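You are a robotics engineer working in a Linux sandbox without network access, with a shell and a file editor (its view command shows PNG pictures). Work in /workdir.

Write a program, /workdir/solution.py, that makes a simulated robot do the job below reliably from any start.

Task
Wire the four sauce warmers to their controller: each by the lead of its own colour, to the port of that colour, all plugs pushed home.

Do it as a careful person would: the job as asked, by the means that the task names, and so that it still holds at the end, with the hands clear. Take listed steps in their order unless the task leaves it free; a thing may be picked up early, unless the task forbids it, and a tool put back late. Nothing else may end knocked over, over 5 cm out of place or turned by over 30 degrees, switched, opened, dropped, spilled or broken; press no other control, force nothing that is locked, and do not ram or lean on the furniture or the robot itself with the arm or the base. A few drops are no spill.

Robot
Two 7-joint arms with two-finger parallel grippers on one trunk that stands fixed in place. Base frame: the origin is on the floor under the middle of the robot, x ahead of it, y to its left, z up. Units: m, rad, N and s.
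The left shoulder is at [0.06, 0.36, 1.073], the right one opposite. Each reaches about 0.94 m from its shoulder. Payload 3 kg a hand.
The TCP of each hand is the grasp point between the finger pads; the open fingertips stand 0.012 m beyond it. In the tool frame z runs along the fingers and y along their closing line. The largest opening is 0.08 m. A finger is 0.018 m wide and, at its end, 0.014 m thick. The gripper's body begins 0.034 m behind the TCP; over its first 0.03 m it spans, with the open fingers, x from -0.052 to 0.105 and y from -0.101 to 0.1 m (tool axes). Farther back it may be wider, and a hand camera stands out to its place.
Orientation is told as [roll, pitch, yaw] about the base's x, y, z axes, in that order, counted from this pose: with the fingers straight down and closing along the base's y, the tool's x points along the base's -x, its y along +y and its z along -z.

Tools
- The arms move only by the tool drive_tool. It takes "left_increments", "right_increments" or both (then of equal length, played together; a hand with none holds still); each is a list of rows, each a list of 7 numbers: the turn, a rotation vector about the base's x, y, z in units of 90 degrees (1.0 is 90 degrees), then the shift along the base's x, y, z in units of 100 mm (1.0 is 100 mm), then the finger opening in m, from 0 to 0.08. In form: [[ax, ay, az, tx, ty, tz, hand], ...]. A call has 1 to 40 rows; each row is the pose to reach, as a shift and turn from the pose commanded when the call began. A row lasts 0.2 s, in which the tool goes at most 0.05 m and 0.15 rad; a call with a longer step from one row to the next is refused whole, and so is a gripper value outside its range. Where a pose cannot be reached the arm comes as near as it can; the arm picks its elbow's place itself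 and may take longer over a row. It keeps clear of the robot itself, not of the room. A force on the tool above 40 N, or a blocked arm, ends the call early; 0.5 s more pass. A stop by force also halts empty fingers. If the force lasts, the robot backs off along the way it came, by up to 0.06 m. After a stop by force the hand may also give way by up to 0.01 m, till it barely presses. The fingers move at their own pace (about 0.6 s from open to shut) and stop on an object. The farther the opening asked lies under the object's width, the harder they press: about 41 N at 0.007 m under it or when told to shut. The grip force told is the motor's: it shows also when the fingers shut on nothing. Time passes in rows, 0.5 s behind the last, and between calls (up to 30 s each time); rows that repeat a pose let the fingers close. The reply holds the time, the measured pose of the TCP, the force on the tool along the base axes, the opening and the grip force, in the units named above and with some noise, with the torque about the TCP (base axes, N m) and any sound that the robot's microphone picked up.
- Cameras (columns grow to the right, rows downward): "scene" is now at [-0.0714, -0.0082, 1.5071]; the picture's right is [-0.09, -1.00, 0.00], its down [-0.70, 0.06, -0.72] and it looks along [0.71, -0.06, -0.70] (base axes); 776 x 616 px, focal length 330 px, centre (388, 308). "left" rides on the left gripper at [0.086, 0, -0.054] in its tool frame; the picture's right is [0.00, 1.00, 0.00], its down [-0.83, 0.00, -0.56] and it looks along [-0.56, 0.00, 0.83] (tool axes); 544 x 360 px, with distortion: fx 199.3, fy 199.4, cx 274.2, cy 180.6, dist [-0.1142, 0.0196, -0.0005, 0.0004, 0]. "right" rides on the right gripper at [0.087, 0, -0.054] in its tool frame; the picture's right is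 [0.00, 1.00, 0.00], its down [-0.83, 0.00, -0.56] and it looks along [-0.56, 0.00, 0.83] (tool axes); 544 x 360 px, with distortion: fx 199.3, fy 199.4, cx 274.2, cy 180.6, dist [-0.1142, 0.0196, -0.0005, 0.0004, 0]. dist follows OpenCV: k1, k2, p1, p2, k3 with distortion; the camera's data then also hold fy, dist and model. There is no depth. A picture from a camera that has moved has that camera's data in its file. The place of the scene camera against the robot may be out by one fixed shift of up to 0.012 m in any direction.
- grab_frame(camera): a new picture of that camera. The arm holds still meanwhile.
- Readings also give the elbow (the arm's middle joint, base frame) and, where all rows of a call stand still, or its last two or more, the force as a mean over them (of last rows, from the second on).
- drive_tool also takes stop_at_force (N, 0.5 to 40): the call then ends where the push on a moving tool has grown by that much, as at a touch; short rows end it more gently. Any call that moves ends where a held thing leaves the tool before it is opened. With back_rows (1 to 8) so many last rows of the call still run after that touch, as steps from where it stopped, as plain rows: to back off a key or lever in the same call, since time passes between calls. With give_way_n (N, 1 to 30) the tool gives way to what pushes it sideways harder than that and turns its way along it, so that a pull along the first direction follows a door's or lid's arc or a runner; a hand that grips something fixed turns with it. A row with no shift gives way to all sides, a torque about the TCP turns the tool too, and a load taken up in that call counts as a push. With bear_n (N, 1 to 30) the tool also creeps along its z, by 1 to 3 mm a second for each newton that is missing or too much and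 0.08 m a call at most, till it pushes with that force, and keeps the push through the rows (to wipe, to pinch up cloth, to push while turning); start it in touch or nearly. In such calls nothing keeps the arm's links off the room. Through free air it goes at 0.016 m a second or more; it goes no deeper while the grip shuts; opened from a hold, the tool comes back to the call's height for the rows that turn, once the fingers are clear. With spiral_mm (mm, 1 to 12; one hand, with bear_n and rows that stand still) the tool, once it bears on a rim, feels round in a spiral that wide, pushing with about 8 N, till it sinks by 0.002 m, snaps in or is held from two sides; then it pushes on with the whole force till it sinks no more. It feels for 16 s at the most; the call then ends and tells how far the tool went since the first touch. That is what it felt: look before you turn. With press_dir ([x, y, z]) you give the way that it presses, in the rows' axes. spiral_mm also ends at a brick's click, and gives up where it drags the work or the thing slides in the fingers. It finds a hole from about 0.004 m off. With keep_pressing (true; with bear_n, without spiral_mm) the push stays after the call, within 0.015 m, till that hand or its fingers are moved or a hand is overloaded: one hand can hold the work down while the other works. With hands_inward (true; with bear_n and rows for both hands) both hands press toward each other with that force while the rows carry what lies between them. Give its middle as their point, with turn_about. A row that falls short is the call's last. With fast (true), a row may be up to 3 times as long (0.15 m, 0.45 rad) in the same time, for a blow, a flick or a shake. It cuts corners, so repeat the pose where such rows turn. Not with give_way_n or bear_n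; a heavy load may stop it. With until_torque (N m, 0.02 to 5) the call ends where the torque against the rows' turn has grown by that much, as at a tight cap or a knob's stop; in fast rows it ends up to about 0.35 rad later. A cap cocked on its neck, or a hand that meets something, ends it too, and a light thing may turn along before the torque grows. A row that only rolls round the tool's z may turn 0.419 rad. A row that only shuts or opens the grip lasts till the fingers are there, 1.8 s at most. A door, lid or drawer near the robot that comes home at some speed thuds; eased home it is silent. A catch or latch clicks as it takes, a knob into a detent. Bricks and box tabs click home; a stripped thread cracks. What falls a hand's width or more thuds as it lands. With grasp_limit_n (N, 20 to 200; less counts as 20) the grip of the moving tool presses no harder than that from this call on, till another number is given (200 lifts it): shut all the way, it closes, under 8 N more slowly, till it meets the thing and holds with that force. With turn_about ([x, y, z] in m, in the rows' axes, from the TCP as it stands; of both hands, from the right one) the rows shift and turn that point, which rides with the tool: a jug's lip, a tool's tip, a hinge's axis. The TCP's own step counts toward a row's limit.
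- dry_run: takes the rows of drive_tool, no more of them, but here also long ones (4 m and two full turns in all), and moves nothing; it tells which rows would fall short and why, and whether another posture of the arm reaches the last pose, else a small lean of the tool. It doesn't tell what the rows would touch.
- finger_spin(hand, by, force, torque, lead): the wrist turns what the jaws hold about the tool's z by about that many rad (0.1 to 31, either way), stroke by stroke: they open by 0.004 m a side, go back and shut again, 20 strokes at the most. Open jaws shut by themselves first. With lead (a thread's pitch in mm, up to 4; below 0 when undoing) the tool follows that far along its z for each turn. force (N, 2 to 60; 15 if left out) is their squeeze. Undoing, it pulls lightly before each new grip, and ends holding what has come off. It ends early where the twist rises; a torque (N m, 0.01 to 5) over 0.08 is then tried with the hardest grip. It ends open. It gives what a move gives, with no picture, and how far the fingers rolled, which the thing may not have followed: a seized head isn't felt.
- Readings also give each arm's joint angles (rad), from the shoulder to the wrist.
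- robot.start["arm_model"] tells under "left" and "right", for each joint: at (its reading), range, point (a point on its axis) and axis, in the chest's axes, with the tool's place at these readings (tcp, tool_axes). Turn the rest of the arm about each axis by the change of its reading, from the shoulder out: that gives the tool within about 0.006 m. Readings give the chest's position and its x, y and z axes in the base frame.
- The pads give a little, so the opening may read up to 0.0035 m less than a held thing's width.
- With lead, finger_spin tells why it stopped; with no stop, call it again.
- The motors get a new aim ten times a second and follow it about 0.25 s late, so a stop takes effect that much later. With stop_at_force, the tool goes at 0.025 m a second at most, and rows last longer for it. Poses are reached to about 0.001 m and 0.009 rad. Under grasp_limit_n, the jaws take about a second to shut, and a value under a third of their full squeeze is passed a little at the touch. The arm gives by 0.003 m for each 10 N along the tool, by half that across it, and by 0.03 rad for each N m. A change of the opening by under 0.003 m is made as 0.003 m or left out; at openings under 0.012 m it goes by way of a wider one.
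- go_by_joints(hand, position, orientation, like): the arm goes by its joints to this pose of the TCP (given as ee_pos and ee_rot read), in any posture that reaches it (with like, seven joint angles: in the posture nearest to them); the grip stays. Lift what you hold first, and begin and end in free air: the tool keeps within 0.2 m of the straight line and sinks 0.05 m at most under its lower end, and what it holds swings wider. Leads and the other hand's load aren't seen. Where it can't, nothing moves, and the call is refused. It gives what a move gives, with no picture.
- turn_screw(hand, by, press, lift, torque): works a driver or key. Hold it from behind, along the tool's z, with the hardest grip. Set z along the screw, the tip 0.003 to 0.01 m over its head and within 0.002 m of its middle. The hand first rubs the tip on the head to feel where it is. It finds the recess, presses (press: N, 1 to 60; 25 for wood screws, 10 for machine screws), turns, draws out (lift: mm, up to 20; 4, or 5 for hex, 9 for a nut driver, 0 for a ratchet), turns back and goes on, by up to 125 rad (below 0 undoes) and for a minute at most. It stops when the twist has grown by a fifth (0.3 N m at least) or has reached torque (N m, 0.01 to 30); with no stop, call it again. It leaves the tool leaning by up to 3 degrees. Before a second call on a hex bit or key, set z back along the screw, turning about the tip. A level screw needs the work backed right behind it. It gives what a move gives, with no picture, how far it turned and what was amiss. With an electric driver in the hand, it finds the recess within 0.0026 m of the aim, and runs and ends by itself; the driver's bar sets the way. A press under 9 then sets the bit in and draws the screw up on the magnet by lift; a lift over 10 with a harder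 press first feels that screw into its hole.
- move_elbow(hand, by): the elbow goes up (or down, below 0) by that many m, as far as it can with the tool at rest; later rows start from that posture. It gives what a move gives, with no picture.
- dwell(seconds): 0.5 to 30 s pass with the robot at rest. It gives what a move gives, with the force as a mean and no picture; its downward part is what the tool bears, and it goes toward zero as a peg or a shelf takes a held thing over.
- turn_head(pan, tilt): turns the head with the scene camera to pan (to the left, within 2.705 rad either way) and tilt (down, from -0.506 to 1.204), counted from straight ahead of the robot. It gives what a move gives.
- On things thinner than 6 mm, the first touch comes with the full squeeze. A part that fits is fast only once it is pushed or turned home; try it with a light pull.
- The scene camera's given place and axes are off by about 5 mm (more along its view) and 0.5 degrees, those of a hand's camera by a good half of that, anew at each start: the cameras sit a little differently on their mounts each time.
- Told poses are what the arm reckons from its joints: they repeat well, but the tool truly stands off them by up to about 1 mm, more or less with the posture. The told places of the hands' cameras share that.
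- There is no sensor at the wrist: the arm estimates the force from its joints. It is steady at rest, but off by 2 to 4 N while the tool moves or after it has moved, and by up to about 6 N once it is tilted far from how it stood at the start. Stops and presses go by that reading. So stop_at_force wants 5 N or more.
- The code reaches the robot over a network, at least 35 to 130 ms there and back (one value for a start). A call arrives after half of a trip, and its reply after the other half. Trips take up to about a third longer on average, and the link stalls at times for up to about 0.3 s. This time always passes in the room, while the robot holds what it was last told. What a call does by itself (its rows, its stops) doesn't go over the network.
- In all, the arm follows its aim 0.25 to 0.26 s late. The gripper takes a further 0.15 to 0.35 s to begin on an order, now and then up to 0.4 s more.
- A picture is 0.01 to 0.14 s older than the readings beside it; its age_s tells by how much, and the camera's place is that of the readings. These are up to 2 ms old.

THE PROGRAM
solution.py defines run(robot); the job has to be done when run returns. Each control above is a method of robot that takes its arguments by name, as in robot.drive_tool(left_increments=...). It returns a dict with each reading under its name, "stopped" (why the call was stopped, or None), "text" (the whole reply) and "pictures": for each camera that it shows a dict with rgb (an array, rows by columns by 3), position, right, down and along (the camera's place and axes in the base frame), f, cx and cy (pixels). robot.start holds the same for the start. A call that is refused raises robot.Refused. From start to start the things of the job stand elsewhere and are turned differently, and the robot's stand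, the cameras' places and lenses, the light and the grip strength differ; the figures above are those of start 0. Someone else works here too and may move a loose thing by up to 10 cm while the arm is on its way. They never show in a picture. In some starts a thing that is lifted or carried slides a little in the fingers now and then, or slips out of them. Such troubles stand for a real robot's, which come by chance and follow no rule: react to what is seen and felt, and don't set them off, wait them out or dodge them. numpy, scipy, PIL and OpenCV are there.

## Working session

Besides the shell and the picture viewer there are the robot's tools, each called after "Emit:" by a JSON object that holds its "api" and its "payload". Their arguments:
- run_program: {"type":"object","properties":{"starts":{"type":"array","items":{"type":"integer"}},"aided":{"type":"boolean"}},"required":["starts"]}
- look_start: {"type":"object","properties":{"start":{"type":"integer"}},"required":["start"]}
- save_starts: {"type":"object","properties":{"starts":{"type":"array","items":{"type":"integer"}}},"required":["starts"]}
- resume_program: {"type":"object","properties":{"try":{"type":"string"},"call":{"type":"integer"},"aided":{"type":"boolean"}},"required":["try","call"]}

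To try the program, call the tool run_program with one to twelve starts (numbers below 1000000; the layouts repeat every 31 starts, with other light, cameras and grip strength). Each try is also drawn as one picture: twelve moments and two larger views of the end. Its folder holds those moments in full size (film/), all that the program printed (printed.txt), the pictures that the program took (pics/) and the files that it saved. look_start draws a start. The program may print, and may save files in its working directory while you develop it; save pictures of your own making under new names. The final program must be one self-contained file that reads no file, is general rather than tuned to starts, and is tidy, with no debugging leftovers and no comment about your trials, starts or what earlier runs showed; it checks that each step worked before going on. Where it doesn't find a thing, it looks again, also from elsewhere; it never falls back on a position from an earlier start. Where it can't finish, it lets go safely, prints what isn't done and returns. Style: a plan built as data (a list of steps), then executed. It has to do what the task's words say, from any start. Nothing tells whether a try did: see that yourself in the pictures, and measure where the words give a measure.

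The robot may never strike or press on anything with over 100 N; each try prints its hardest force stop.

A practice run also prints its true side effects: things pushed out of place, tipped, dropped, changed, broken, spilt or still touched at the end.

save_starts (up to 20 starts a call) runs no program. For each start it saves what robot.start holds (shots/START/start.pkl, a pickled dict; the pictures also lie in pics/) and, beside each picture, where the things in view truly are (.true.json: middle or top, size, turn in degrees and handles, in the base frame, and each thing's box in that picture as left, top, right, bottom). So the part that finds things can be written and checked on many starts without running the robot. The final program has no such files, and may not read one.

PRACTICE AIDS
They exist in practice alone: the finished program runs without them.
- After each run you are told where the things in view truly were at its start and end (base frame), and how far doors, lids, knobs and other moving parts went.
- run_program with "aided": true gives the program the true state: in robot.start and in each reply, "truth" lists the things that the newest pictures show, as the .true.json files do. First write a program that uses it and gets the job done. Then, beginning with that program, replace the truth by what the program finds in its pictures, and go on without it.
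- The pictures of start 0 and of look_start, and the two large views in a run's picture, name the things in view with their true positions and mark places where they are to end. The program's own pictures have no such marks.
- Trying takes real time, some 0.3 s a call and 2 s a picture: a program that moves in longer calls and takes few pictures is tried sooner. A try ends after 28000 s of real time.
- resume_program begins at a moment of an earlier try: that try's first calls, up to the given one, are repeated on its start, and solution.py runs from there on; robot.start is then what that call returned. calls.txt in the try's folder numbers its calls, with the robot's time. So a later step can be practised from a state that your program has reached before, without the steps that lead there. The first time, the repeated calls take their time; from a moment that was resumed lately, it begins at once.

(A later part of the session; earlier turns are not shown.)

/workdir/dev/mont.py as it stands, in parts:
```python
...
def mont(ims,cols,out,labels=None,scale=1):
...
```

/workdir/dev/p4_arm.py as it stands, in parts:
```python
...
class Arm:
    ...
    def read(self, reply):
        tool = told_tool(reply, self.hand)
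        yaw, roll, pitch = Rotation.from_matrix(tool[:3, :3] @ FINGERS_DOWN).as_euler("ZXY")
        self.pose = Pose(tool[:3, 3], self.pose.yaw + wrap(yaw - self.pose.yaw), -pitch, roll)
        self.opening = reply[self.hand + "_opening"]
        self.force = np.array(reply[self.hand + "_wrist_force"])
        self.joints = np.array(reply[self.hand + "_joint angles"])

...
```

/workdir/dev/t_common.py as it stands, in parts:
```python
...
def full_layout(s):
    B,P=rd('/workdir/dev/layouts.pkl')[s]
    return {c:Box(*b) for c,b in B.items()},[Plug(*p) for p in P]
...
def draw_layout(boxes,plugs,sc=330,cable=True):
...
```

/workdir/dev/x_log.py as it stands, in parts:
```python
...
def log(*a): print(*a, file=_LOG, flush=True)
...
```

```bash
cd /workdir/dev; cat p4_arm.py p5_bench.py x_log.py x_tail.py build.sh
```

```text
# ---------------------------------------------------------------- arms

class Trouble(Exception):
    """Something didn't go as planned; the robot has to look again."""


class Arm:
    """One arm with its gripper and its camera."""

    def __init__(self, robot, hand):
        self.robot, self.hand, self.side = robot, hand, SIDE[hand]
        self.eye = Eye(robot.start, hand)
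        self.pose = Pose(np.zeros(3), 0.0)
        self.read(robot.start)
        self.asked_opening = min(self.opening, 0.08)
        self.hold = None            # how it holds a plug, if it does
        self.rest_joints = None     # its posture when it first stood at rest

    def read(self, reply):
        tool = told_tool(reply, self.hand)
        yaw, roll, pitch = Rotation.from_matrix(tool[:3, :3] @ FINGERS_DOWN).as_euler("ZXY")
        self.pose = Pose(tool[:3, 3], self.pose.yaw + wrap(yaw - self.pose.yaw), -pitch, roll)
        self.opening = reply[self.hand + "_opening"]
        self.force = np.array(reply[self.hand + "_wrist_force"])
        self.joints = np.array(reply[self.hand + "_joint angles"])

    def unwound(self, pose):
        """The same pose, with the count of turns that suits the wrist."""
        middle = -0.87 * self.side
        return replace(pose, yaw=middle + wrap(pose.yaw - middle))

    def spare_reach(self, pose):
        """Roughly how much farther the arm could stretch at this pose; below zero it falls short."""
        if abs(self.unwound(pose).yaw + 0.87 * self.side) > 2.9:
            return -1.0
        along = pose.place[:3, 2]
        wrist = pose.position - 0.207 * along - SHOULDER * [1, self.side, 1]
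        return 0.712 - math.hypot(wrist @ along, np.linalg.norm(np.cross(wrist, along)) - 0.088)

    def within_reach(self, pose):
        """The pose, drawn toward the shoulder as far as it has to be."""
        inward = (SHOULDER * [1, self.side, 1] - pose.position) * [1, 1, 0]
        nearer = [replace(pose, position=pose.position + share * inward) for share in np.arange(0, 0.4, 0.01)]
        return next((pose for pose in nearer if self.spare_reach(pose) > 0.01), pose)

    def can_follow(self, corners):
        """Whether the arm could go through these poses from where it is."""
        try:
            reply = self.robot.dry_run(**self.rows(self.path(corners, 0.3, 0.8)))
        except self.robot.Refused:
            return False
        return f"{self.hand} hand would fall short" not in reply

    def path(self, corners, stride, turn=0.13):
        """Poses along straight legs from the present pose through these."""
        corners = [self.unwound(pose) for pose in corners]
        legs = zip([self.pose, *corners], corners)
        return [pose for start, goal in legs for pose in start.steps_to(goal, stride, turn)]

    def rows(self, poses):
        """The increments that lead from the present pose through these."""
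        start = self.pose.place
        rows = []
        for pose in poses:
            turn = Rotation.from_matrix(pose.place[:3, :3] @ start[:3, :3].T).as_rotvec() / (math.pi / 2)
            shift = (pose.position - self.pose.position) / 0.1
            rows.append([float(value) for value in (*turn, *shift, self.asked_opening)])
        return {self.hand + "_increments": rows}

    def drive(self, poses, **options):
        try:
            reply = self.robot.drive_tool(**self.rows(poses), **options)
        except self.robot.Refused as refusal:
            raise Trouble(f"a move of the {self.hand} arm was refused: {refusal}")
        self.read(reply)
        return reply

    def follow(self, goal, stride, **options):
        """Move straight to a pose. Returns why the arm was stopped, if it was."""
        goal = self.unwound(goal)
        while True:
            poses = self.path([goal], stride)
            batch = poses[:20]
            stopped = self.drive(batch, **options)["stopped"]
            if stopped:
                return stopped
            if np.linalg.norm(self.pose.position - batch[-1].position) > 0.008 or abs(self.pose.yaw - batch[-1].yaw) > 0.08:
                raise Trouble(f"the {self.hand} arm fell short")
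            if len(batch) == len(poses):
                return None

    def go(self, goal, stride=0.04):
        """Move through free air."""
        stopped = self.follow(goal, stride)
        if stopped:
            raise Trouble(f"the {self.hand} arm was stopped: {stopped}")

    def feel(self, goal, force=8.0):
        """Move gently toward a pose till something is touched. Returns how far off it still is."""
        self.follow(goal, 0.004, stop_at_force=force)
        return np.linalg.norm(goal.position - self.pose.position)

    def haul(self, goal):
        """Move with a lead in tow, and slacken it if it catches on something."""
        start, slack = self.pose, self.force
        for _ in range(4):
            if not self.follow(goal, 0.02, stop_at_force=10.0):
                return
            note('haul stop', self.force - slack, self.opening)
            if self.opening < 0.009 and not self.hold.by_lead:
                raise Trouble(f"the {self.hold.colour} plug slipped out of the fingers")
            if np.linalg.norm(self.force - slack) > 8.0:
                break
        self.go(self.pose.steps_to(start, 0.04, 1.0)[0], 0.02)
        raise Trouble(f"the {self.hold.colour} lead is caught")

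    def nudge(self, shift):
        """Shift the aim as it stands, and let the arm settle."""
        return self.drive([replace(self.pose, position=self.pose.position + shift)] * 2)

    def grip(self, opening):
        self.asked_opening = opening
        self.drive([self.pose] * 2)

    def straighten(self):
        """At the resting place, undo any drift of the arm's posture."""
        if self.rest_joints is None:
            self.rest_joints = self.joints
        elif np.abs(self.joints - self.rest_joints).max() > 0.6:
            note('straighten', self.joints, self.rest_joints)
            with contextlib.suppress(self.robot.Refused):
                self.read(self.robot.go_by_joints(hand=self.hand, position=self.pose.position.tolist(),
                                                  orientation=[0.0, 0.0, 0.0], like=self.rest_joints.tolist()))

    def look(self):
        picture = self.robot.grab_frame(camera=self.hand)["pictures"][self.hand]
        return View(picture, self.eye, self.opening)


# ---------------------------------------------------------------- the table

@dataclass(frozen=True)
class Socket:
    box: str
    colour: str

    def __str__(self):
        return f"the {self.colour} port" if self.box == CONTROLLER else f"the {self.colour} warmer"

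    @property
    def partner(self):
        """The socket for the other end of the lead."""
        return Socket(self.colour if self.box == CONTROLLER else CONTROLLER, self.colour)


class Bench:
    """What is known of the things on the table, and where that leaves room for a hand."""

    def __init__(self):
        self.table_z = BENCH_HEIGHT
        self.edge = None            # two points on the table's near edge
        self.boxes = {}
        self.loose = []             # plugs that lie on the table
        self.filled = set()         # sockets with a plug in them
        self.home = set()           # those of them where it is fully in
        self.views = []             # the latest ones, with the boxes masked out

    def at_height(self, point, height):
        return np.array([point[0], point[1], self.table_z + height])

    def from_edge(self, point):
        """How far a point lies in from the table's near edge."""
        right, left = self.edge
        return point[0] - np.interp(point[1], [right[1], left[1]], [right[0], left[0]])

    def plug_at(self, socket, gap=0.0):
        """A plug in line with a socket, a gap short of being home."""
        box = self.boxes[socket.box]
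        origin = box.socket(socket.colour) - heading(box.yaw) * (PLUG_HALF_LENGTH + gap)
        return Plug(socket.colour, origin, box.yaw)

    def loose_count(self, colour):
        return 2 - sum(socket.colour == colour for socket in self.filled)

    def others(self, plug):
        return [other for other in self.loose
                if other.colour != plug.colour or np.linalg.norm(other.origin - plug.origin) > 0.012]

    # -------- taking in pictures

    def table_only(self, view):
        """The view without the boxes and the plugs that stick in them."""
        solids = [part for box in self.boxes.values() for part in box_outlines(box)]
        return view.without(solids + [plug_corners(self.plug_at(socket)) for socket in self.filled])

    def update_box(self, name, views, area=None, tolerance=0.0):
        """Find a box again where it was, else in the area. Tells whether it was seen.

        A place that is known is kept unless the new one differs by more than the tolerance.
        """
        known = self.boxes.get(name)
        found = self.refit(known, views) if known else []
        if area and not found:
            neighbours = [box for other, box in self.boxes.items() if other != name]
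            found = [box for box in find_boxes(views, name, area, self.table_z)
                     if all(distance_from_box(other, footprint(box)).min() > 0 for other in neighbours)]
        if found and not known:
            self.boxes[name] = found[0]
        elif found and np.linalg.norm(footprint(found[0])[:5] - footprint(known)[:5], axis=1).max() > tolerance:
            note('box', name, known, '->', found[0])
            self.boxes[name] = replace(found[0], colours=known.colours)
        return bool(found)

    def refit(self, box, views):
        """The box where it was, or pushed a little back, if the views show it there."""
        for back in (0.0, 0.007, 0.014):
            origin = self.at_height(box.origin + back * heading(box.yaw), SOCKET_HEIGHT)
            fitted, agreeing = fit_box(views, replace(box, origin=origin), height_doubt=0.001)
            if agreeing > 0.5:
                return [fitted]
        return []

    def update_plugs(self, views):
        """Find all loose plugs in front of the boxes."""
        self.views = [self.table_only(view) for view in views]
        fronts = np.array([box.origin for box in self.boxes.values()])
        area = (min(point[0] for point in self.edge) - 0.01, fronts[:, 0].max() + 0.03,
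                fronts[:, 1].min() - 0.25, fronts[:, 1].max() + 0.25)
        self.loose = []
        for colour in COLOURS:
            if self.loose_count(colour):
                self.loose += find_plugs(self.views, colour, area, self.table_z)[:self.loose_count(colour)]

    def update_near(self, view, point):
        """Take in a close view of the things round a point."""
        for name, box in list(self.boxes.items()):
            if distance_from_box(box, point) < 0.16:
                self.update_box(name, [view], tolerance=0.003)
        view = self.table_only(view)
        self.views.append(view)
        self.loose = [plug for plug in self.loose if np.linalg.norm(plug.origin - point) > 0.085]
        for colour in COLOURS:
            for plug in find_plugs([view], colour, around(point, 0.1), self.table_z)[:self.loose_count(colour)]:
                self.loose = self.others(plug) + [plug]

    # -------- room and clutter

    def room(self, poses, opening, apart_from=None):
        """The least distance of the hand from the boxes and from the plugs that stick in them."""
        hand = np.vstack([HAND_POINTS, finger_points(opening)])
        points = np.vstack([carry(pose.place, hand) for pose in poses])
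        middle = points.mean(0)
        gaps = [distance_from_box(box, points).min() for box in self.boxes.values()
                if np.linalg.norm(box.origin - middle) < 0.35]
        gaps += [distance_from_plug(self.plug_at(socket), points).min() for socket in self.filled - {apart_from}]
        body = points.reshape(len(poses), -1, 3)[:, :len(HAND_POINTS), 2].min()
        return min([body - self.table_z - 0.003, *gaps])

    def room_from_loose(self, pose, opening, plug):
        """The least distance of the hand from the loose plugs other than this one."""
        points = carry(pose.place, np.vstack([HAND_POINTS, finger_points(opening)]))
        return min((distance_from_plug(other, points).min() for other in self.others(plug)), default=1.0)

    def covered(self, place, xs, ys, height, colours=tuple(COLOURS), views=None):
        """The share of a patch that leads cover. It is given in the frame of a plug or a spot."""
        points = carry(frame(turned("z", place.yaw), self.at_height(place.origin, height)), grid(xs, ys, [0.0]))
        return seen_leads(views or self.views, colours, points).mean()

    def finger_clutter(self, plug, grasp, inner, views=None):
        """How far leads cover the table under the left and the right finger and on their way in."""
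        spot = Plug(plug.colour, plug.origin + grasp.along * heading(plug.yaw), plug.yaw + grasp.turn)
        xs, ys = np.linspace(-0.01, 0.01, 9), np.linspace(inner, grasp.opening / 2 + 0.015, 9)
        return [self.covered(spot, xs, side * ys, LEAD_RADIUS, views=views) for side in (1, -1)]

    # -------- choosing how to take hold

    def grasps_for(self, plug):
        """The ways of taking a plug that leave room for the hand, as (cost, grasp)."""
        views = [self.views[-1].without([plug_body(plug)])]
        foreign = [colour for colour in COLOURS if colour != plug.colour]
        options = []
        for along, turn in grid([0.0, -0.005, -0.01, 0.005, 0.01], GRASP_TURNS):
            plain = Grasp(along, turn)
            beside = self.finger_clutter(plug, plain, 0.008, views)
            across = self.covered(plug, along + np.linspace(-0.01, 0.01, 9), np.linspace(-0.005, 0.005, 5),
                                  2 * PLUG_HALF_WIDTH + LEAD_RADIUS, foreign, self.views[-1:])
            base = 35 * abs(along) + 0.6 * (along > 0) + abs(math.sin(turn)) + plain.backward + 15 * across
            for (tilt, roll), clearance in itertools.product(GRASP_LEANS, (0.001, 0.005)):
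                grasp = Grasp(along, turn, tilt, roll, clearance)
                if grasp.reach < 0.0155:
                    clutter = 10 * sum(beside) if clearance < 2 * LEAD_RADIUS else 0.2 + sum(beside) + 2 * min(beside)
                    options.append((base + clutter + (TILT - tilt) + 1.5 * abs(roll), grasp))
        return self.with_room(plug, options)

    def with_room(self, plug, options):
        """The cheaper of these grasps that leave room for the hand; little room costs more."""
        kept, best = [], math.inf
        for cost, grasp in sorted(options, key=lambda option: option[0]):
            if cost > best + 1.5:
                break
            pose = grasp.pose(plug)
            room = min(self.room([pose], grasp.opening), self.room_from_loose(pose, grasp.opening, plug) + 0.002)
            if room > 0.002:
                kept.append((cost + 150 * max(0.0, 0.006 - room), grasp))
                best = min(best, kept[-1][0])
        return kept

    def pinches_for(self, spots, ideal):
        """The ways of pinching a lead at one of its spots, as (cost, spot's index, grasp)."""
        options = []
        for index, spot in list(enumerate(spots))[3:-2:2]:
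            if self.from_edge(spot.origin) > 0.012:
                grasps = [Grasp(0.0, turn, 0.0, 0.0, -0.001) for turn in GRASP_TURNS]
                costs = [abs(math.sin(grasp.turn)) + 0.2 * grasp.backward + 0.03 * abs(index - ideal)
                         + 15 * sum(self.finger_clutter(spot, grasp, 0.008)) for grasp in grasps]
                lying = replace(spot, colour=None, origin=self.at_height(spot.origin, PLUG_HALF_WIDTH))
                options += [(cost, index, grasp) for cost, grasp in self.with_room(lying, zip(costs, grasps))]
        return options

    def rake_for(self, plug):
        """Where shut fingers come down behind a plug to draw it into the open."""
        box = min(self.boxes.values(), key=lambda box: distance_from_box(box, plug.origin))
        fingers, options = finger_points(0.0), []
        for turn, along, tilt, roll in grid([0.0, 0.25, -0.25, 0.5, -0.5], [-0.011, -0.02, 0.0],
                                            [TILT, 0.38], [0.0, 0.17, -0.17, 0.34, -0.34]):
            pose = Pose(plug.origin + along * heading(plug.yaw), box.yaw + turn, tilt, roll)
            pose = pose.shifted(0.01, up=self.table_z + 0.003 - carry(pose.place, fingers)[:, 2].min())
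            while distance_from_plug(plug, carry(pose.place, fingers)).min() < 0.0025:
                pose = pose.shifted(0.001)
            room = min(self.room([pose], 0.0), self.room_from_loose(pose, 0.0, plug) + 0.002)
            slant = abs(math.cos(plug.yaw - pose.yaw))
            cost = (0.4 * abs(turn) + 0.7 * slant + 15 * abs(along + 0.011) + 2 * (tilt - TILT) + abs(roll)
                    + 200 * max(0.0, 0.004 - room))
            options.append((cost, pose))
        return min(options, key=lambda option: option[0])[1]

    # -------- choosing where to go

    def free_places(self, ideal, colour, yaw):
        """Places for a plug in front of the boxes, the best first."""
        foreign = [other for other in COLOURS if other != colour]
        line = self.boxes[CONTROLLER].origin[0]
        places = []
        for x, y, turn in grid(line - np.arange(0.06, 0.25, 0.015), ideal[1] + np.linspace(-0.21, 0.21, 29),
                               [0.0, 0.5, -0.5, 1.0, -1.0, 1.5, -1.5]):
            plug = Plug(colour, self.at_height((x, y), PLUG_HALF_WIDTH), yaw + turn)
            inside = self.from_edge(plug.origin)
            if inside > 0.035 and math.cos(plug.yaw) > -0.2:
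                xs = np.linspace(-0.024, 0.024, 13)
                under = self.covered(plug, xs, np.linspace(-0.008, 0.008, 5), LEAD_RADIUS, foreign)
                beside = self.covered(plug, xs, np.linspace(-0.03, 0.03, 16), LEAD_RADIUS, foreign)
                track = plug.origin - np.outer([0.0, 0.04, 0.08], heading(plug.yaw))
                near = min((distance_from_plug(other, track).min() for other in self.loose), default=1.0)
                cost = (np.linalg.norm((plug.origin - ideal)[:2]) + 0.04 * abs(turn) + under + beside
                        + 4 * max(0.0, 0.045 - near) + 2 * max(0.0, 0.07 - inside))
                places.append((cost, plug))
        return [plug for _, plug in sorted(places, key=lambda place: place[0])]

    def approach_for(self, socket, hold):
        """The best way in at a socket, as (room, roll about the plug, gap to come down at)."""
        options = []
        for roll, gap in grid(np.linspace(-0.6, 0.6, 13), [0.024, 0.016]):
            last, first = (hold.pose(self.plug_at(socket, way), roll) for way in (0.0, gap))
            room = self.room([last, first, first.shifted(up=0.02), first.shifted(up=0.045)], 2 * PLUG_HALF_WIDTH, socket)
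            options.append((abs(roll) - 10 * gap + 200 * max(0.0, 0.003 - room), room, roll, gap))
        return min(options)[1:]


# ---- dev only
import pickle, time
_LOG = open('log.txt', 'a')
np.set_printoptions(precision=4, suppress=True, linewidth=200)
def log(*a): print(*a, file=_LOG, flush=True)
class Spy:
    def __init__(s, r): s.r = r; s.start = r.start; s.Refused = r.Refused; s.n = 0; s.calls = 0; s.truth = r.start.get('truth'); s.last = dict(r.start); s.tag = ''
    def __getattr__(s, name):
        def call(**kw):
            t = time.time(); rep = getattr(s.r, name)(**kw); s.calls += 1
            s.truth = rep.get('truth', s.truth)
            if name == 'grab_frame':
                s.n += 1; pickle.dump({**s.last, **rep, 'cam': kw['camera']}, open(f'p{s.n:03d}_{s.tag}_{kw["camera"]}.pkl', 'wb'))
                log(f'  #{s.calls} pic {s.n} {kw["camera"]}')
            elif name == 'dry_run': log(f'  #{s.calls} dry', [k for k in rep if 'short' in k], '%.1fs' % (time.time() - t))
            else:
                s.last.update(rep)
                for h in HANDS:
                    if h + '_increments' in kw or kw.get('hand') == h:
                        extra = [l for l in rep['text'].split('\n') if 'joints allow' not in l and not l.startswith(('left_', 'right_', 'clock', 'chest', 'head', 'truth'))]
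                        log(f"  #{s.calls} [{rep['clock']:.1f} {time.time()-t:.0f}s] {h[0]}{len(kw.get(h+'_increments',[]))}", rep[h+'_ee_pos'], rep[h+'_ee_rot'], 'F', rep[h+'_wrist_force'], 'op', rep[h+'_opening'], {k: v for k, v in kw.items() if 'incr' not in k} or '', rep['stopped'] or '', extra or '')
            return rep
        return call
def tplugs(spy, c): return [np.array(t['centre']) for t in spy.truth or [] if t['name'] == c + ' plug']
def _fmt(a):
    if isinstance(a, Plug): return f"{a.colour}{np.round(a.origin*1000,1)} y{math.degrees(a.yaw):.0f} p{math.degrees(a.pitch):.1f}"
    if isinstance(a, Box): return f"{np.round(a.origin*1000,1)} y{math.degrees(a.yaw):.1f}"
    if isinstance(a, Pose): return f"P{np.round(a.position*1000)} y{math.degrees(a.yaw):.0f} t{a.tilt:.2f} r{a.roll:.2f}"
    if isinstance(a, Grasp): return f"G(a{a.along*1000:.0f} u{a.turn:.2f} t{a.tilt:.2f} r{a.roll:.2f} c{a.clearance*1000:.0f})"
    if isinstance(a, np.ndarray): return str(np.round(a, 1))
    if isinstance(a, float): return f"{a:.4f}"
    return str(a)
def note(*a):
    log(*map(_fmt, a), '@%d p%d' % (_SPY.calls, _SPY.n) if not a[0].startswith('  ') else '')
    if _SPY.truth:
        for x in a:
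            if isinstance(x, Plug) and x.origin[2] > .5 and a[0] in ('hover',):
                P = tplugs(_SPY, x.colour)
                if P: log('      err', np.round((x.origin - min(P, key=lambda p: np.linalg.norm(p - x.origin))) * 1000, 1)); break
_run = run
def run(robot):
    global _SPY
    _SPY = Spy(robot)
    try: _run(_SPY)
    except Exception:
        import traceback; log(traceback.format_exc()); print(traceback.format_exc()[-400:])
#!/bin/bash
cd /workdir/dev
P="p0_head.py p1_vision.py p2_plugs.py p3_space.py p4_arm.py p5_bench.py p6_job.py"
if [ "$1" = final ]; then cat $P | grep -v '^ *note(' > ../solution.py; else cat $P x_log.py x_tail.py $2 > ../solution.py; fi
cd ..; python3 -m py_compile solution.py; python3 -m pyflakes solution.py 2>/dev/null; wc -l solution.py
```

```bash
cd /workdir; ls runs | tail -30; ls runs/015_start1 | head -20; cat dev/seq.py; cat dev/t_common.py; cat dev/mont.py
```

```text
013_start20
013_start3
013_start4
013_start5
013_start7
013_start8
014_start11
014_start12
014_start14
014_start16
014_start18
014_start19
014_start21
014_start22
014_start24
014_start26
014_start4
014_start8
015_start0
015_start1
015_start12
015_start16
015_start17
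015_start2
015_start20
015_start26
015_start3
015_start5
015_start8
015_start9
calls.txt
film
film.png
log.txt
p001__left.pkl
p002__left.pkl
p003__left.pkl
p004__left.pkl
p005__left.pkl
p006__right.pkl
p007__right.pkl
p008__right.pkl
p009__right.pkl
p010__left.pkl
p011__right.pkl
p012__left.pkl
p013__left.pkl
p014__left.pkl
p015__left.pkl
p016__left.pkl
# python3 seq.py rundir [first last N] : top views of each survey
from t_common import *
import re,os
def tops(run,lo=0,hi=9999,N=12,res=.0021):
    fs=[f for f in sorted(glob.glob('/workdir/runs/'+run+'/p[0-9]*.pkl')) if lo<=int(re.findall(r'/p(\d+)',f)[0])<=hi]
    X,Y=np.meshgrid(np.arange(.88,.44,-res),np.arange(.5,-.5,-res),indexing='ij'); P=np.dstack([X,Y,0*X+.744])
    cur={}; out=[]; lab=[]; last=None
    for f in fs:
        d=rd(f); h=d['cam']
        if h=='scene': continue
        pos=d[h+'_ee_pos']
        if abs(pos[2]-.98)>.015 or abs(d[h+'_ee_rot'][1])>.1 or abs(pos[1])>.25: continue
        v=View.__new__(View); v.picture=d['pictures'][h]; v.camera=picture_frame(v.picture)
        uv=v.project(P).astype(np.float32); cur[h]=cv2.remap(v.picture['rgb'],uv[...,0],uv[...,1],cv2.INTER_CUBIC)
        if len(cur)==2:
            im=np.where((Y>0)[...,None],cur['left'],cur['right']); cur={}
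            small=cv2.GaussianBlur(im[50:200].astype(np.float32),(0,0),1.5); small=small[...,0]-small[...,2]+abs(small[...,0]-small[...,1])
            if last is None or np.mean(abs(small-last)>25)>.004: out.append((255*(im/255.)**.8).astype(np.uint8)); lab.append(run[4:]+' '+os.path.basename(f)[:4]); last=small
            if len(out)>=N: break
    return out,lab
if __name__=='__main__':
    O=[];L=[]
    for a in sys.argv[1:]:
        p=a.split(':'); o,l=tops(p[0],*map(int,p[1:])); O+=o; L+=l
    mont(O,4,'/workdir/dev/a.png',L)
import sys,pickle,glob,time,json; sys.path.insert(0,'/workdir/dev')
for _f in ('p0_head','p1_vision','p2_plugs','p3_space'):
    try: exec(compile(open(f'/workdir/dev/{_f}.py').read(),_f,'exec'))
    except FileNotFoundError: pass
from mont import mont
A=np.array
np.set_printoptions(precision=1,suppress=True,linewidth=200)
STARTS=[0,1,3,5,7,10,13,17,20,23,28,29]
def rd(f): return pickle.load(open(f,'rb'))
def mkview(d,eyes): return View(d['pictures'][d['cam']],eyes[d['cam']],d[d['cam']+'_opening'])
def session(s):
    st=rd(f'/workdir/shots/{s}/start.pkl'); eyes={h:Eye(st,h) for h in HANDS}
    D={f.split('/')[-1][:-4]:rd(f) for f in sorted(glob.glob(f'/workdir/runs/009_start{s}/p0*.pkl'))}
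    for h in HANDS:
        ov=[d for k,d in D.items() if 'over' in k and d['cam']==h][0]
        eyes[h].cast=measure_cast(mkview(ov,eyes),.74)
        m=calibrate_mount([mkview(d,eyes) for k,d in D.items() if '_cal_' in k and d['cam']==h][:2])
        if m is None: print('cal failed',s,h)
        else: eyes[h].mount=m
    T={}
    for d in list(D.values())[::-1]:
        for t in d['truth']: T[t['name'] if 'plug' not in t['name'] else (t['name'],round(t['centre'][0]*50),round(t['centre'][1]*50))]=t
    return eyes,D,T
NAMES={'red':'gravy warmer','yellow':'curry warmer','green':'pesto warmer','blue':'cream warmer','controller':'warmer controller'}
def truebox(t):
    a=math.radians(t['yaw']+90); c=A(t['centre'])-heading(a)*t['size'][1]/2; c[2]=.7742; return c,a

def layout(s):
    T={}
    for f in glob.glob(f'/workdir/shots/{s}/pics/*.true.json'):
        j=json.load(open(f)); j=j if isinstance(j,list) else j.get('things',j)
        for t in j: T[(t['name'],tuple(t['centre']))]=t
    T=list(T.values()); boxes={}; plugs=[]
    for c,n in NAMES.items():
        for t in T:
            if t['name']==n: boxes[c]=Box((c,) if c!='controller' else ('yellow','red','blue','green'),*truebox(t))
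    for c in COLOURS:
        P=[A(t['centre']) for t in T if t['name']==c+' plug']; L=[A(t['centre']) for t in T if t['name']==c+' lead']
        if len(P)==2:
            d=P[0]-P[1]; n=A([d[1],-d[0],0]); n*=np.sign(n@(P[0]-L[0]))
            plugs+=[Plug(c,p,math.atan2(n[1],n[0])) for p in sorted(P,key=lambda p:p[0])]
    return boxes,plugs
def eyes_of(f):
    import os
    E={}
    for h,(a,b,c) in rd((f if os.path.isdir(f) else os.path.dirname(f))+'/eyes.pkl').items():
        e=Eye.__new__(Eye); e.told_mount,e.mount,e.cast=a,b,c; E[h]=e
    return E
def full_layout(s):
    B,P=rd('/workdir/dev/layouts.pkl')[s]
    return {c:Box(*b) for c,b in B.items()},[Plug(*p) for p in P]
BGR={'red':(220,40,40),'yellow':(220,170,0),'green':(30,150,60),'blue':(40,80,230),'controller':(60,60,60)}
def draw_layout(boxes,plugs,sc=330,cable=True):
    im=np.full((int(.58*sc),int(1.12*sc),3),235,np.uint8)
    px=lambda p:np.round(np.stack([(.56-A(p)[...,1])*sc,(1.04-A(p)[...,0])*sc],-1)*16).astype(np.int32)
    for c,b in boxes.items():
        d,w=WARMER_SIZE if b.is_warmer else CONTROLLER_SIZE
        cv2.fillPoly(im,[px(carry(b.place,[[0,-w/2,0],[0,w/2,0],[d,w/2,0],[d,-w/2,0]]))],tuple(int(.5*k+110) for k in BGR[c]),cv2.LINE_AA,4)
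    for p in plugs:
        cv2.fillPoly(im,[px(carry(p.place,[[-.0135,-.0065,0],[-.0135,.0065,0],[.0135,.0065,0],[.0235,0,0],[.0135,-.0065,0]]))],BGR[p.colour],cv2.LINE_AA,4)
        if cable: cv2.polylines(im,[px(carry(p.place,[[0,0,0],[-.27,0,0]]))],False,BGR[p.colour],1,cv2.LINE_AA,4)
    cv2.rectangle(im,(0,0),(im.shape[1]-1,im.shape[0]-1),(0,0,0))
    return im
import sys,pickle,cv2,numpy as np
def mont(ims,cols,out,labels=None,scale=1):
    h=max(i.shape[0] for i in ims); w=max(i.shape[1] for i in ims); L=[]
    for k,i in enumerate(ims):
        c=np.zeros((h,w,3),np.uint8); c[:i.shape[0],:i.shape[1]]=i
        if scale!=1: c=cv2.resize(c,None,fx=scale,fy=scale,interpolation=cv2.INTER_CUBIC if scale>1 else cv2.INTER_AREA)
        if labels: cv2.putText(c,str(labels[k]),(3,14),0,.45,(255,255,255),1)
        L.append(c)
    while len(L)%cols: L.append(L[0]*0)
    cv2.imwrite(out,np.vstack([np.hstack(L[i:i+cols]) for i in range(0,len(L),cols)])[...,::-1])
if __name__=='__main__':
    cols=int(sys.argv[1]); sc=float(sys.argv[2]); ims=[]
    for f in sys.argv[3:]:
        d=pickle.load(open(f,'rb')); im=d['pictures'][d['cam']]['rgb']
        ims.append(im[::-1,::-1] if d['cam']!='scene' else cv2.resize(im,(454,360)))
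    mont(ims,cols,'/workdir/dev/a.png',[f.split('/')[-1] for f in sys.argv[3:]],sc)
```

View /workdir/start0/pics/000_scene.png

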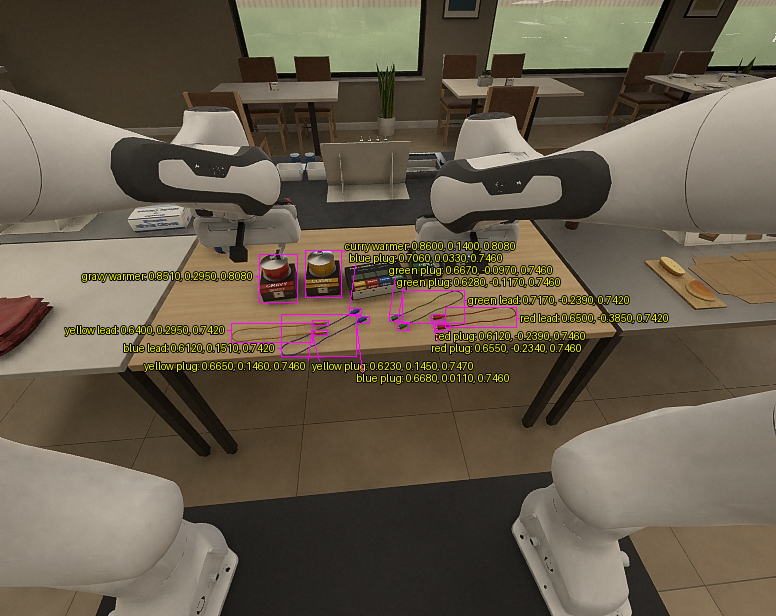

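```bash
cd /workdir/dev; python3 - <<'E'
from t_common import *
ims=[];lab=[]
for s in range(31):
    b,p=full_layout(s); ims.append(draw_layout(b,p,sc=300)); lab.append(s)
    cv2.putText(ims[-1],str(s),(5,20),0,.6,(0,0,0),2)
mont(ims,5,'b.png')
E
python3 seq.py 015_start1:0:999:12 015_start8:0:999:12
```

```text
(no output)
```

View /workdir/dev/b.png

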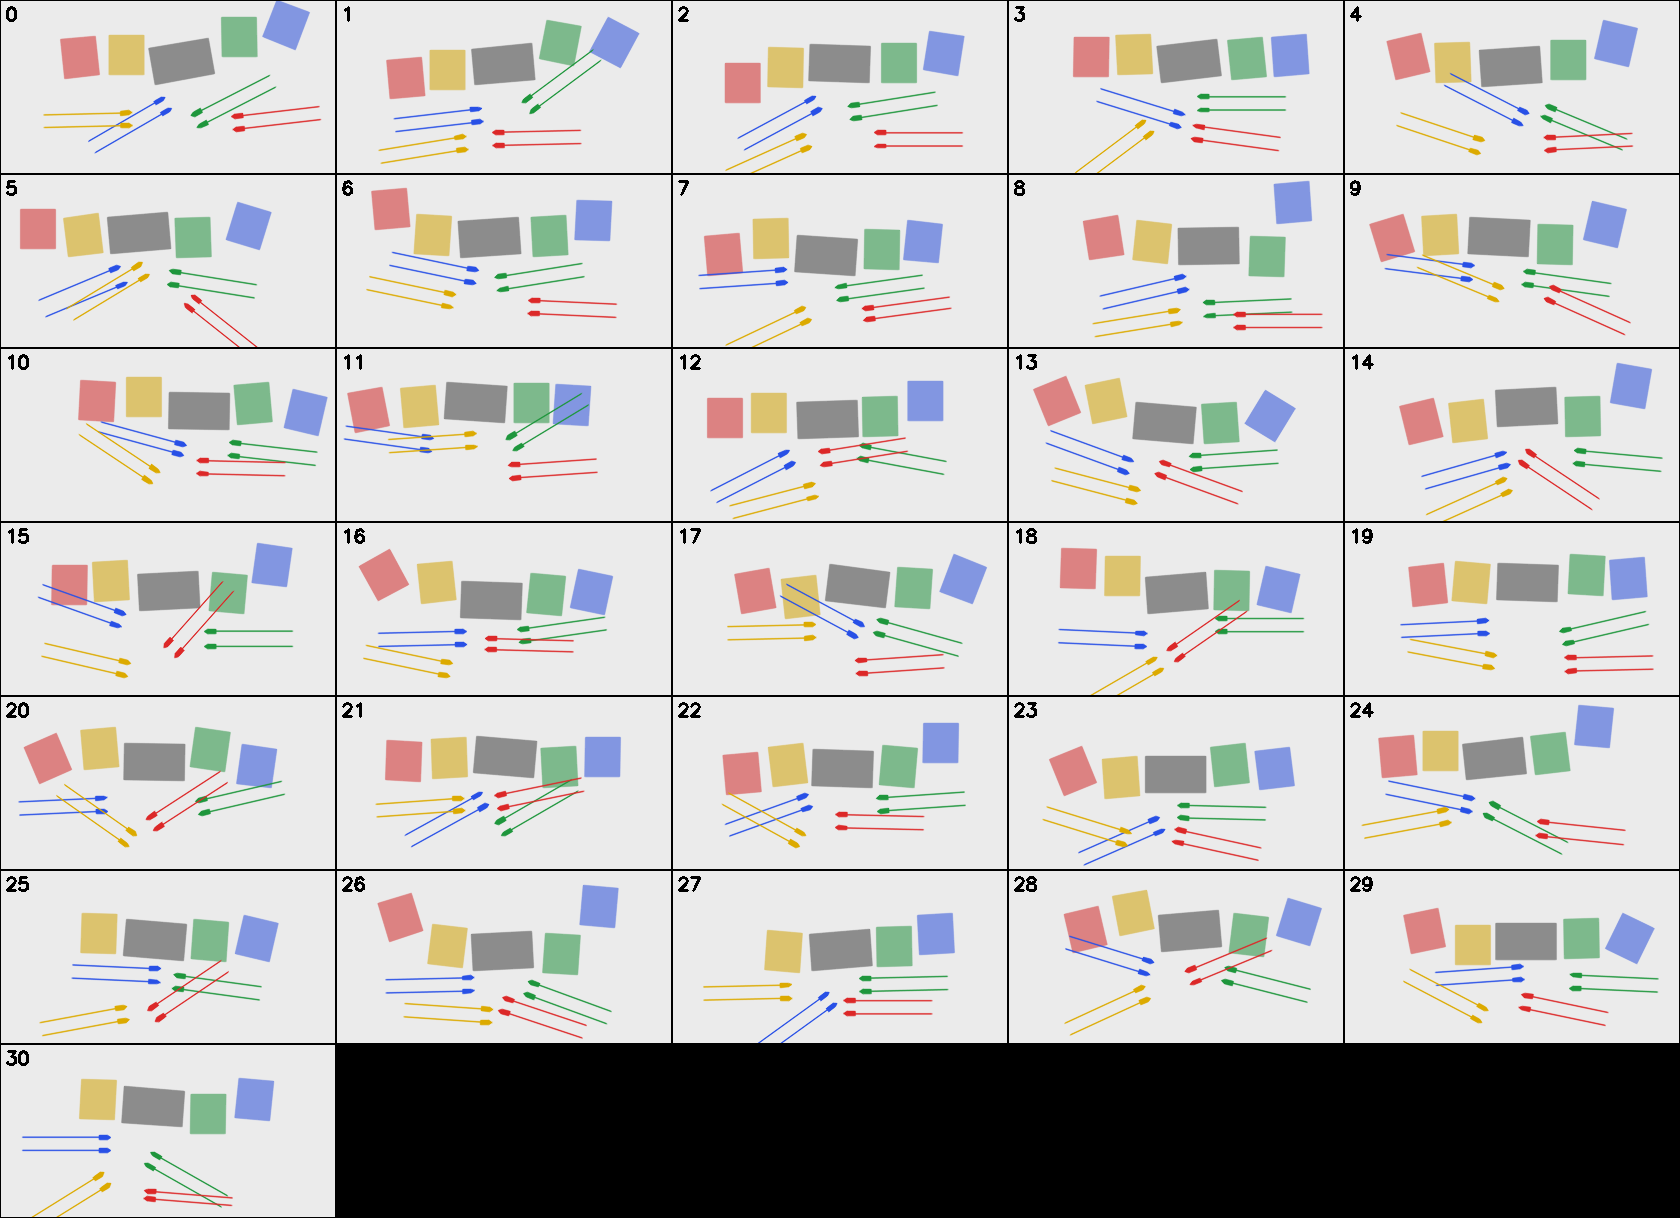

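View /workdir/dev/a.png

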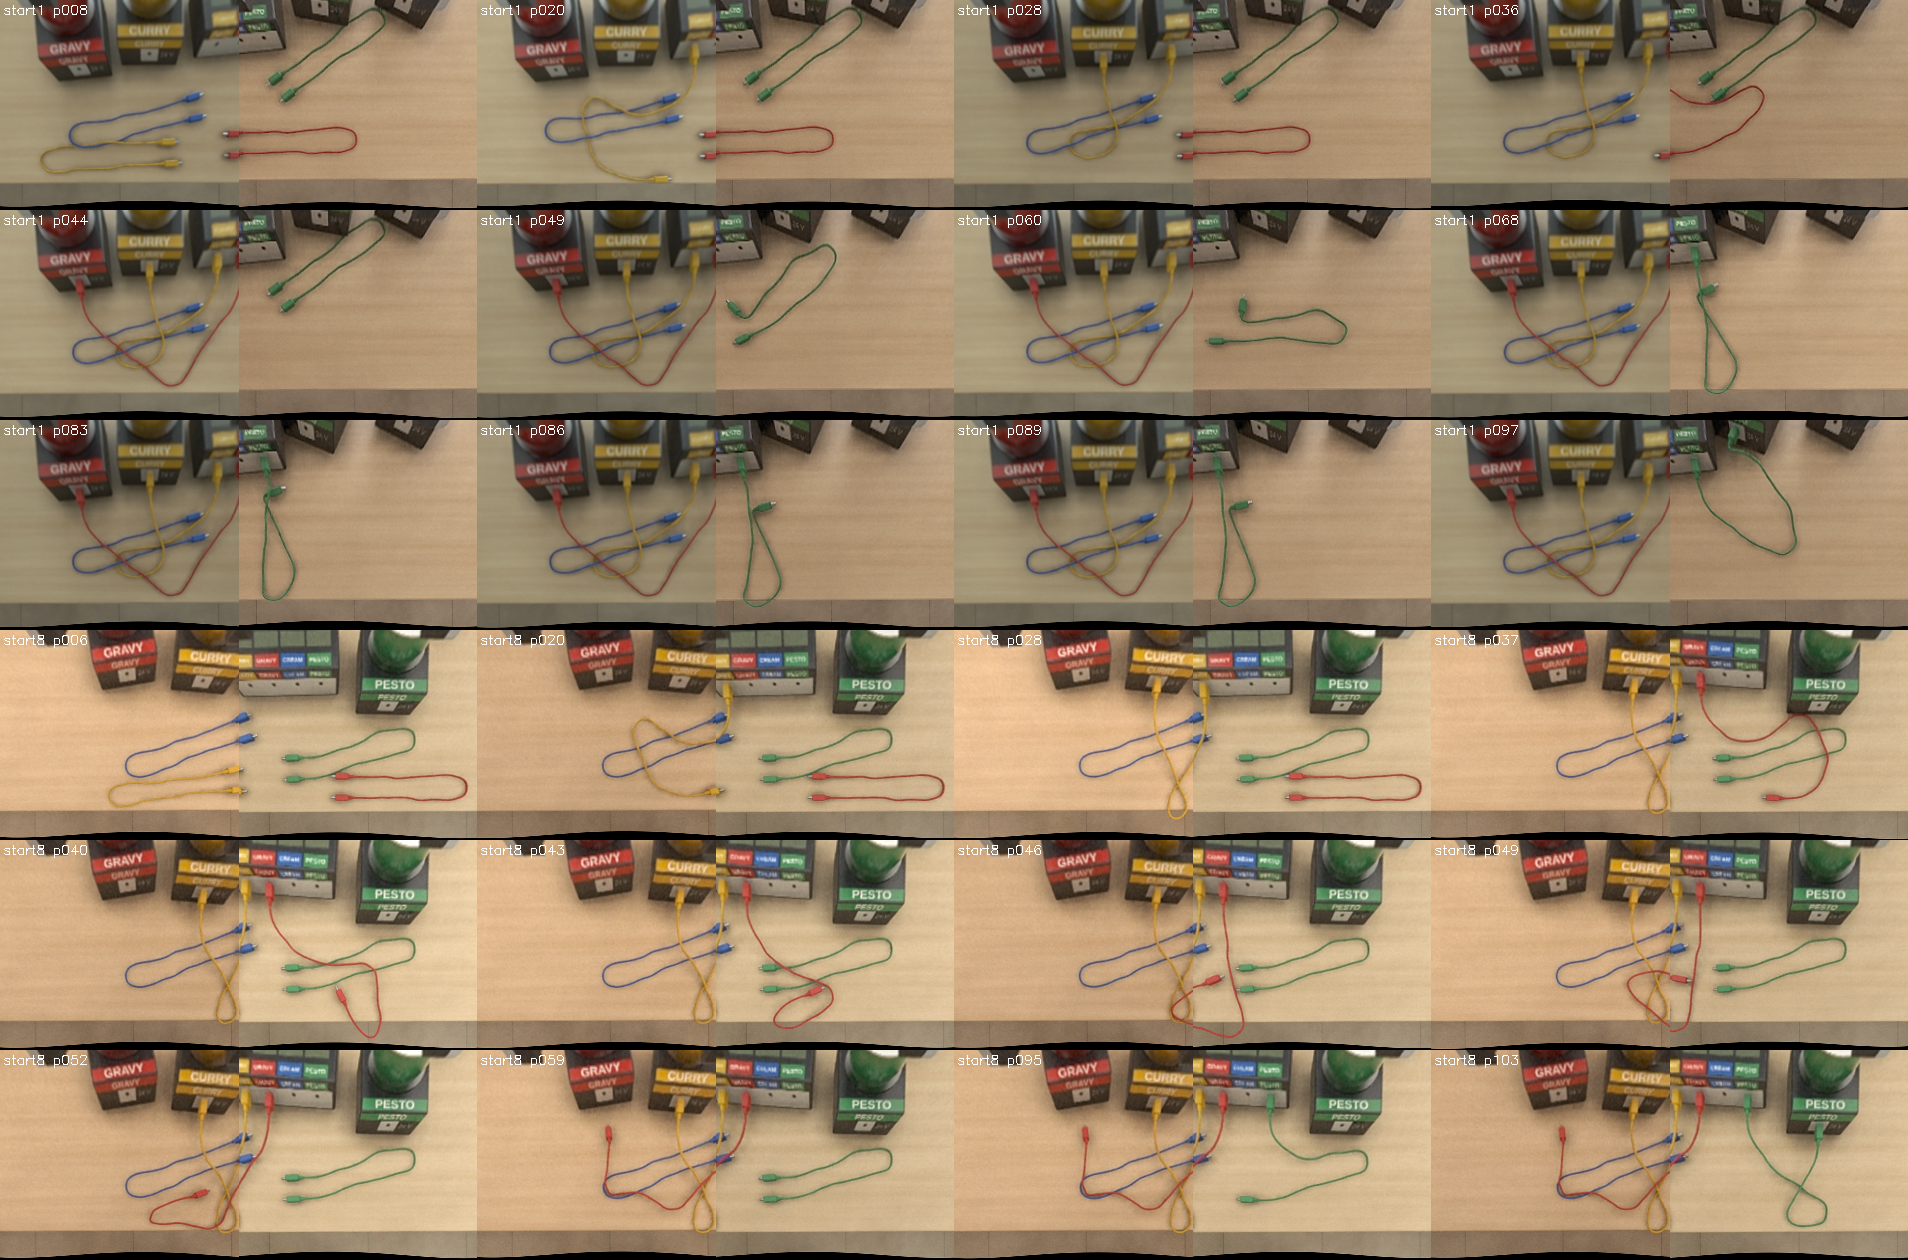

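```bash
cd /workdir; python3 - <<'E'
import re,glob
for s in (1,8,3):
    L=open(f'runs/015_start{s}/log.txt').read().split('\n')
    rows=0;real=0;last=0;n=0;pics=0;guard=0;gt=0;ft=0;nud=0;nt=0
    for l in L:
        m=re.match(r'  #(\d+) \[([\d.]+) (\d+)s\] [lr](\d+)',l)
        if m:
            n+=1; real+=int(m[3]); dt=float(m[2])-last; last=float(m[2]); k=int(m[4]); rows+=k
            if 'stop_at' in l: guard+=1; gt+=dt
            elif k<=2: nud+=1; nt+=dt
            else: ft+=dt
        pics+=' pic ' in l
    print(s,'sim',last,'real in drives',real,'calls',n,'rows',rows,'pics',pics,'guarded',guard,round(gt),'nudges',nud,round(nt),'free',round(ft))
E
sed -n 1,400p runs/015_start1/log.txt | awk '/STEP connect the yellow port/{f=1} f{print; n++} n>62{exit}' | cut -c1-190
```

```text
1 sim 1346.0 real in drives 1934 calls 562 rows 3767 pics 149 guarded 171 658 nudges 187 204 free 484
8 sim 2858.7 real in drives 4065 calls 1200 rows 7338 pics 205 guarded 349 1404 nudges 521 607 free 847
3 sim 2789.5 real in drives 3741 calls 1109 rows 7428 pics 338 guarded 336 1254 nudges 296 367 free 1168
STEP connect the yellow port @27 p10
  #28 [37.9 1s] r7 [0.6619, -0.0333, 0.9099] [0.0, -0.3, -0.002] F [0.0, 1.3, -0.5] op 0.0   
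  #29 [39.5 2s] r5 [0.6, -0.1986, 0.9808] [0.009, -0.005, 0.004] F [-0.1, 1.6, -0.3] op 0.0796   
  #30 pic 11 right
  #31 [41.6 1s] l7 [0.5999, 0.1989, 0.98] [0.004, 0.002, 0.002] F [-1.5, 0.1, -0.5] op 0.08   
  #32 pic 12 left
  #33 [45.6 3s] r7 [0.4701, -0.421, 1.0108] [-0.007, 0.004, -0.004] F [0.2, 2.1, 0.4] op 0.0796   
  #34 [46.7 1s] l3 [0.6119, 0.1534, 0.9114] [0.005, 0.002, 0.003] F [-1.0, 0.6, 1.9] op 0.08   
  #35 pic 13 left
  #36 dry [] 1.1s
fetch the yellow port yellow[583.5 151.5 746.9] y270 p-0.0 yellow[539.9 144.8 746.9] y273 p0.0 | 0.0000 left yellow[583.5 151.5 746.9] y270 p-0.0 G(a0 u0.00 t0.30 r0.00 c1) @36 p13
  #37 [51.3 2s] l13 [0.5834, 0.1539, 0.9097] [-0.007, -0.3, -1.574] F [-1.4, -0.5, -0.3] op 0.0217   
  #38 [55.9 4s] l20 [0.5835, 0.1541, 0.8314] [0.0, -0.3, -1.564] F [-0.4, -2.2, 1.1] op 0.0217 {'stop_at_force': 8.0}  
  #39 [58.2 1s] l9 [0.583, 0.1538, 0.7946] [0.0, -0.3, -1.564] F [-0.9, -0.5, 0.5] op 0.0217 {'stop_at_force': 8.0}  
  #40 pic 14 left
hover yellow[584.9 151.3 744.4] y269 p7.1 0.7746 @40 p14
      err [ 0.9 -0.7 -1.6]
  #41 [59.4 1s] l2 [0.5852, 0.1546, 0.7808] [0.0, -0.299, -1.595] F [-1.2, -1.1, 0.6] op 0.0217   
  #42 [61.4 1s] l7 [0.5851, 0.1537, 0.7558] [0.0, -0.299, -1.595] F [-0.9, -1.8, 0.3] op 0.0217 {'stop_at_force': 8.0}  
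  #43 [62.7 2s] l2 [0.5848, 0.1534, 0.756] [0.002, -0.305, -1.597] F [-0.5, -0.7, 1.1] op 0.012   
hold [ 2.1  0.  -9.1] 0.0120 @43 p14
  #44 [69.5 19s] l8 [0.5847, 0.1537, 0.9098] [0.002, -0.305, -1.597] F [-1.4, -2.6, -1.9] op 0.012 {'stop_at_force': 10.0}  
  #45 [76.6 25s] l13 [0.7222, 0.0613, 0.911] [0.002, -0.3, 0.086] F [-0.5, 0.9, 0.8] op 0.012 {'stop_at_force': 10.0}  
  #46 pic 15 left
box yellow [744.6 189.7 771.5] y0.7 -> [742.4 188.5 775.3] y0.2 @46 p15
  #47 [81.1 13s] l19 [0.722, 0.0598, 0.8387] [0.0, -0.302, 0.084] F [-1.9, -1.2, 0.8] op 0.012 {'stop_at_force': 8.0}  
  #48 pic 16 left
box controller [767.   -2.7 774.5] y4.9 -> [768.4  -2.1 773.5] y5.3 @48 p16
  #49 [84.7 10s] l15 [0.7225, 0.06, 0.7827] [-0.009, -0.302, 0.096] F [-0.8, 0.4, 2.0] op 0.012 {'stop_at_force': 8.0}  
  #50 pic 17 left
slip -0.0013 0.0120 @50 p17
  #51 [85.9 4s] l3 [0.7324, 0.0618, 0.7827] [0.002, -0.291, 0.093] F [-2.2, -1.1, 0.6] op 0.012   
  #52 [86.7 2s] l1 [0.7334, 0.0614, 0.7827] [0.002, -0.3, 0.093] F [-0.8, -0.2, 0.7] op 0.012   
probe 0.0000 [-0.4 -0.1 -0.5] @52 p17
  #53 [87.6 3s] l2 [0.7355, 0.0617, 0.7829] [0.002, -0.3, 0.093] F [-0.9, -0.2, 0.2] op 0.012   
   push -1.2 [-0.1  0.  -0.5]  
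  #54 [88.5 3s] l2 [0.7371, 0.0619, 0.7836] [0.002, -0.302, 0.094] F [-1.7, 1.3, 2.5] op 0.012   
   push 0.4 [-0.8  1.6  1.8]  
  #55 [89.5 2s] l2 [0.7389, 0.062, 0.7837] [0.002, -0.302, 0.094] F [-3.8, 1.7, 4.7] op 0.012   
   push 2.2 [-2.8  2.2  4. ]  
  #56 [90.4 2s] l2 [0.7396, 0.0625, 0.7835] [0.002, -0.3, 0.092] F [-6.6, 0.8, 4.8] op 0.012   
   push 2.9 [-5.7  1.5  4.1]  
  #57 [91.4 2s] l2 [0.7413, 0.0623, 0.7837] [0.004, -0.3, 0.094] F [-9.8, 3.1, 5.8] op 0.012   
   push 4.6 [-8.6  4.1  5.1]  
  #58 [92.3 2s] l2 [0.7427, 0.0625, 0.7837] [0.003, -0.302, 0.094] F [-11.1, 4.3, 7.3] op 0.012   
   push 6.0 [-9.8  5.5  6.6]  
  #59 [93.2 2s] l2 [0.7448, 0.0627, 0.7833] [0.004, -0.305, 0.094] F [-8.5, 2.7, 7.7] op 0.012   ['heard: snap']
   push 8.1 [-7.4  3.6  7. ] snap 
  #60 [94.2 1s] l2 [0.7449, 0.0627, 0.7833] [0.004, -0.303, 0.092] F [-4.5, 1.7, 4.4] op 0.012   
  #61 [95.9 2s] l2 [0.7448, 0.0628, 0.7833] [0.002, -0.303, 0.092] F [-0.6, 0.2, 0.8] op 0.022   
  #62 [97.3 1s] l4 [0.7453, 0.0626, 0.8114] [0.004, -0.303, 0.092] F [-0.8, 0.0, -0.1] op 0.022   
  #63 [98.6 1s] l4 [0.7452, 0.0625, 0.9113] [0.004, -0.303, 0.092] F [0.3, 0.4, -0.9] op 0.022   
  #64 [100.0 1s] l2 [0.7193, 0.0604, 0.9101] [-0.005, -0.1, 0.094] F [0.6, -1.3, 2.0] op 0.08   
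  #65 [103.0 2s] l12 [0.7194, 0.0598, 0.8659] [0.003, -0.1, 0.093] F [-1.9, -1.9, 1.6] op 0.08 {'stop_at_force': 8.0}  
  #66 pic 18 left
box controller [768.4  -2.1 773.5] y5.3 -> [767.5  -1.9 773.4] y5.4 @66 p18
seat the yellow port 0.0028 @66 p18
STEP connect the yellow warmer @66 p18
  #67 [104.2 1s] l2 [0.7188, 0.0598, 0.9103] [0.005, -0.1, 0.093] F [-1.2, 0.8, -1.1] op 0.08   
  #68 [105.7 1s] l5 [0.6, 0.1999, 0.98] [-0.007, -0.007, 0.0] F [0.2, -0.8, 0.4] op 0.08   
  #69 pic 19 left
  #70 [107.8 1s] r7 [0.6002, -0.1996, 0.9802] [-0.004, 0.002, 0.002] F [-0.6, 0.0, 0.1] op 0.0796   
  #71 pic 20 right
```

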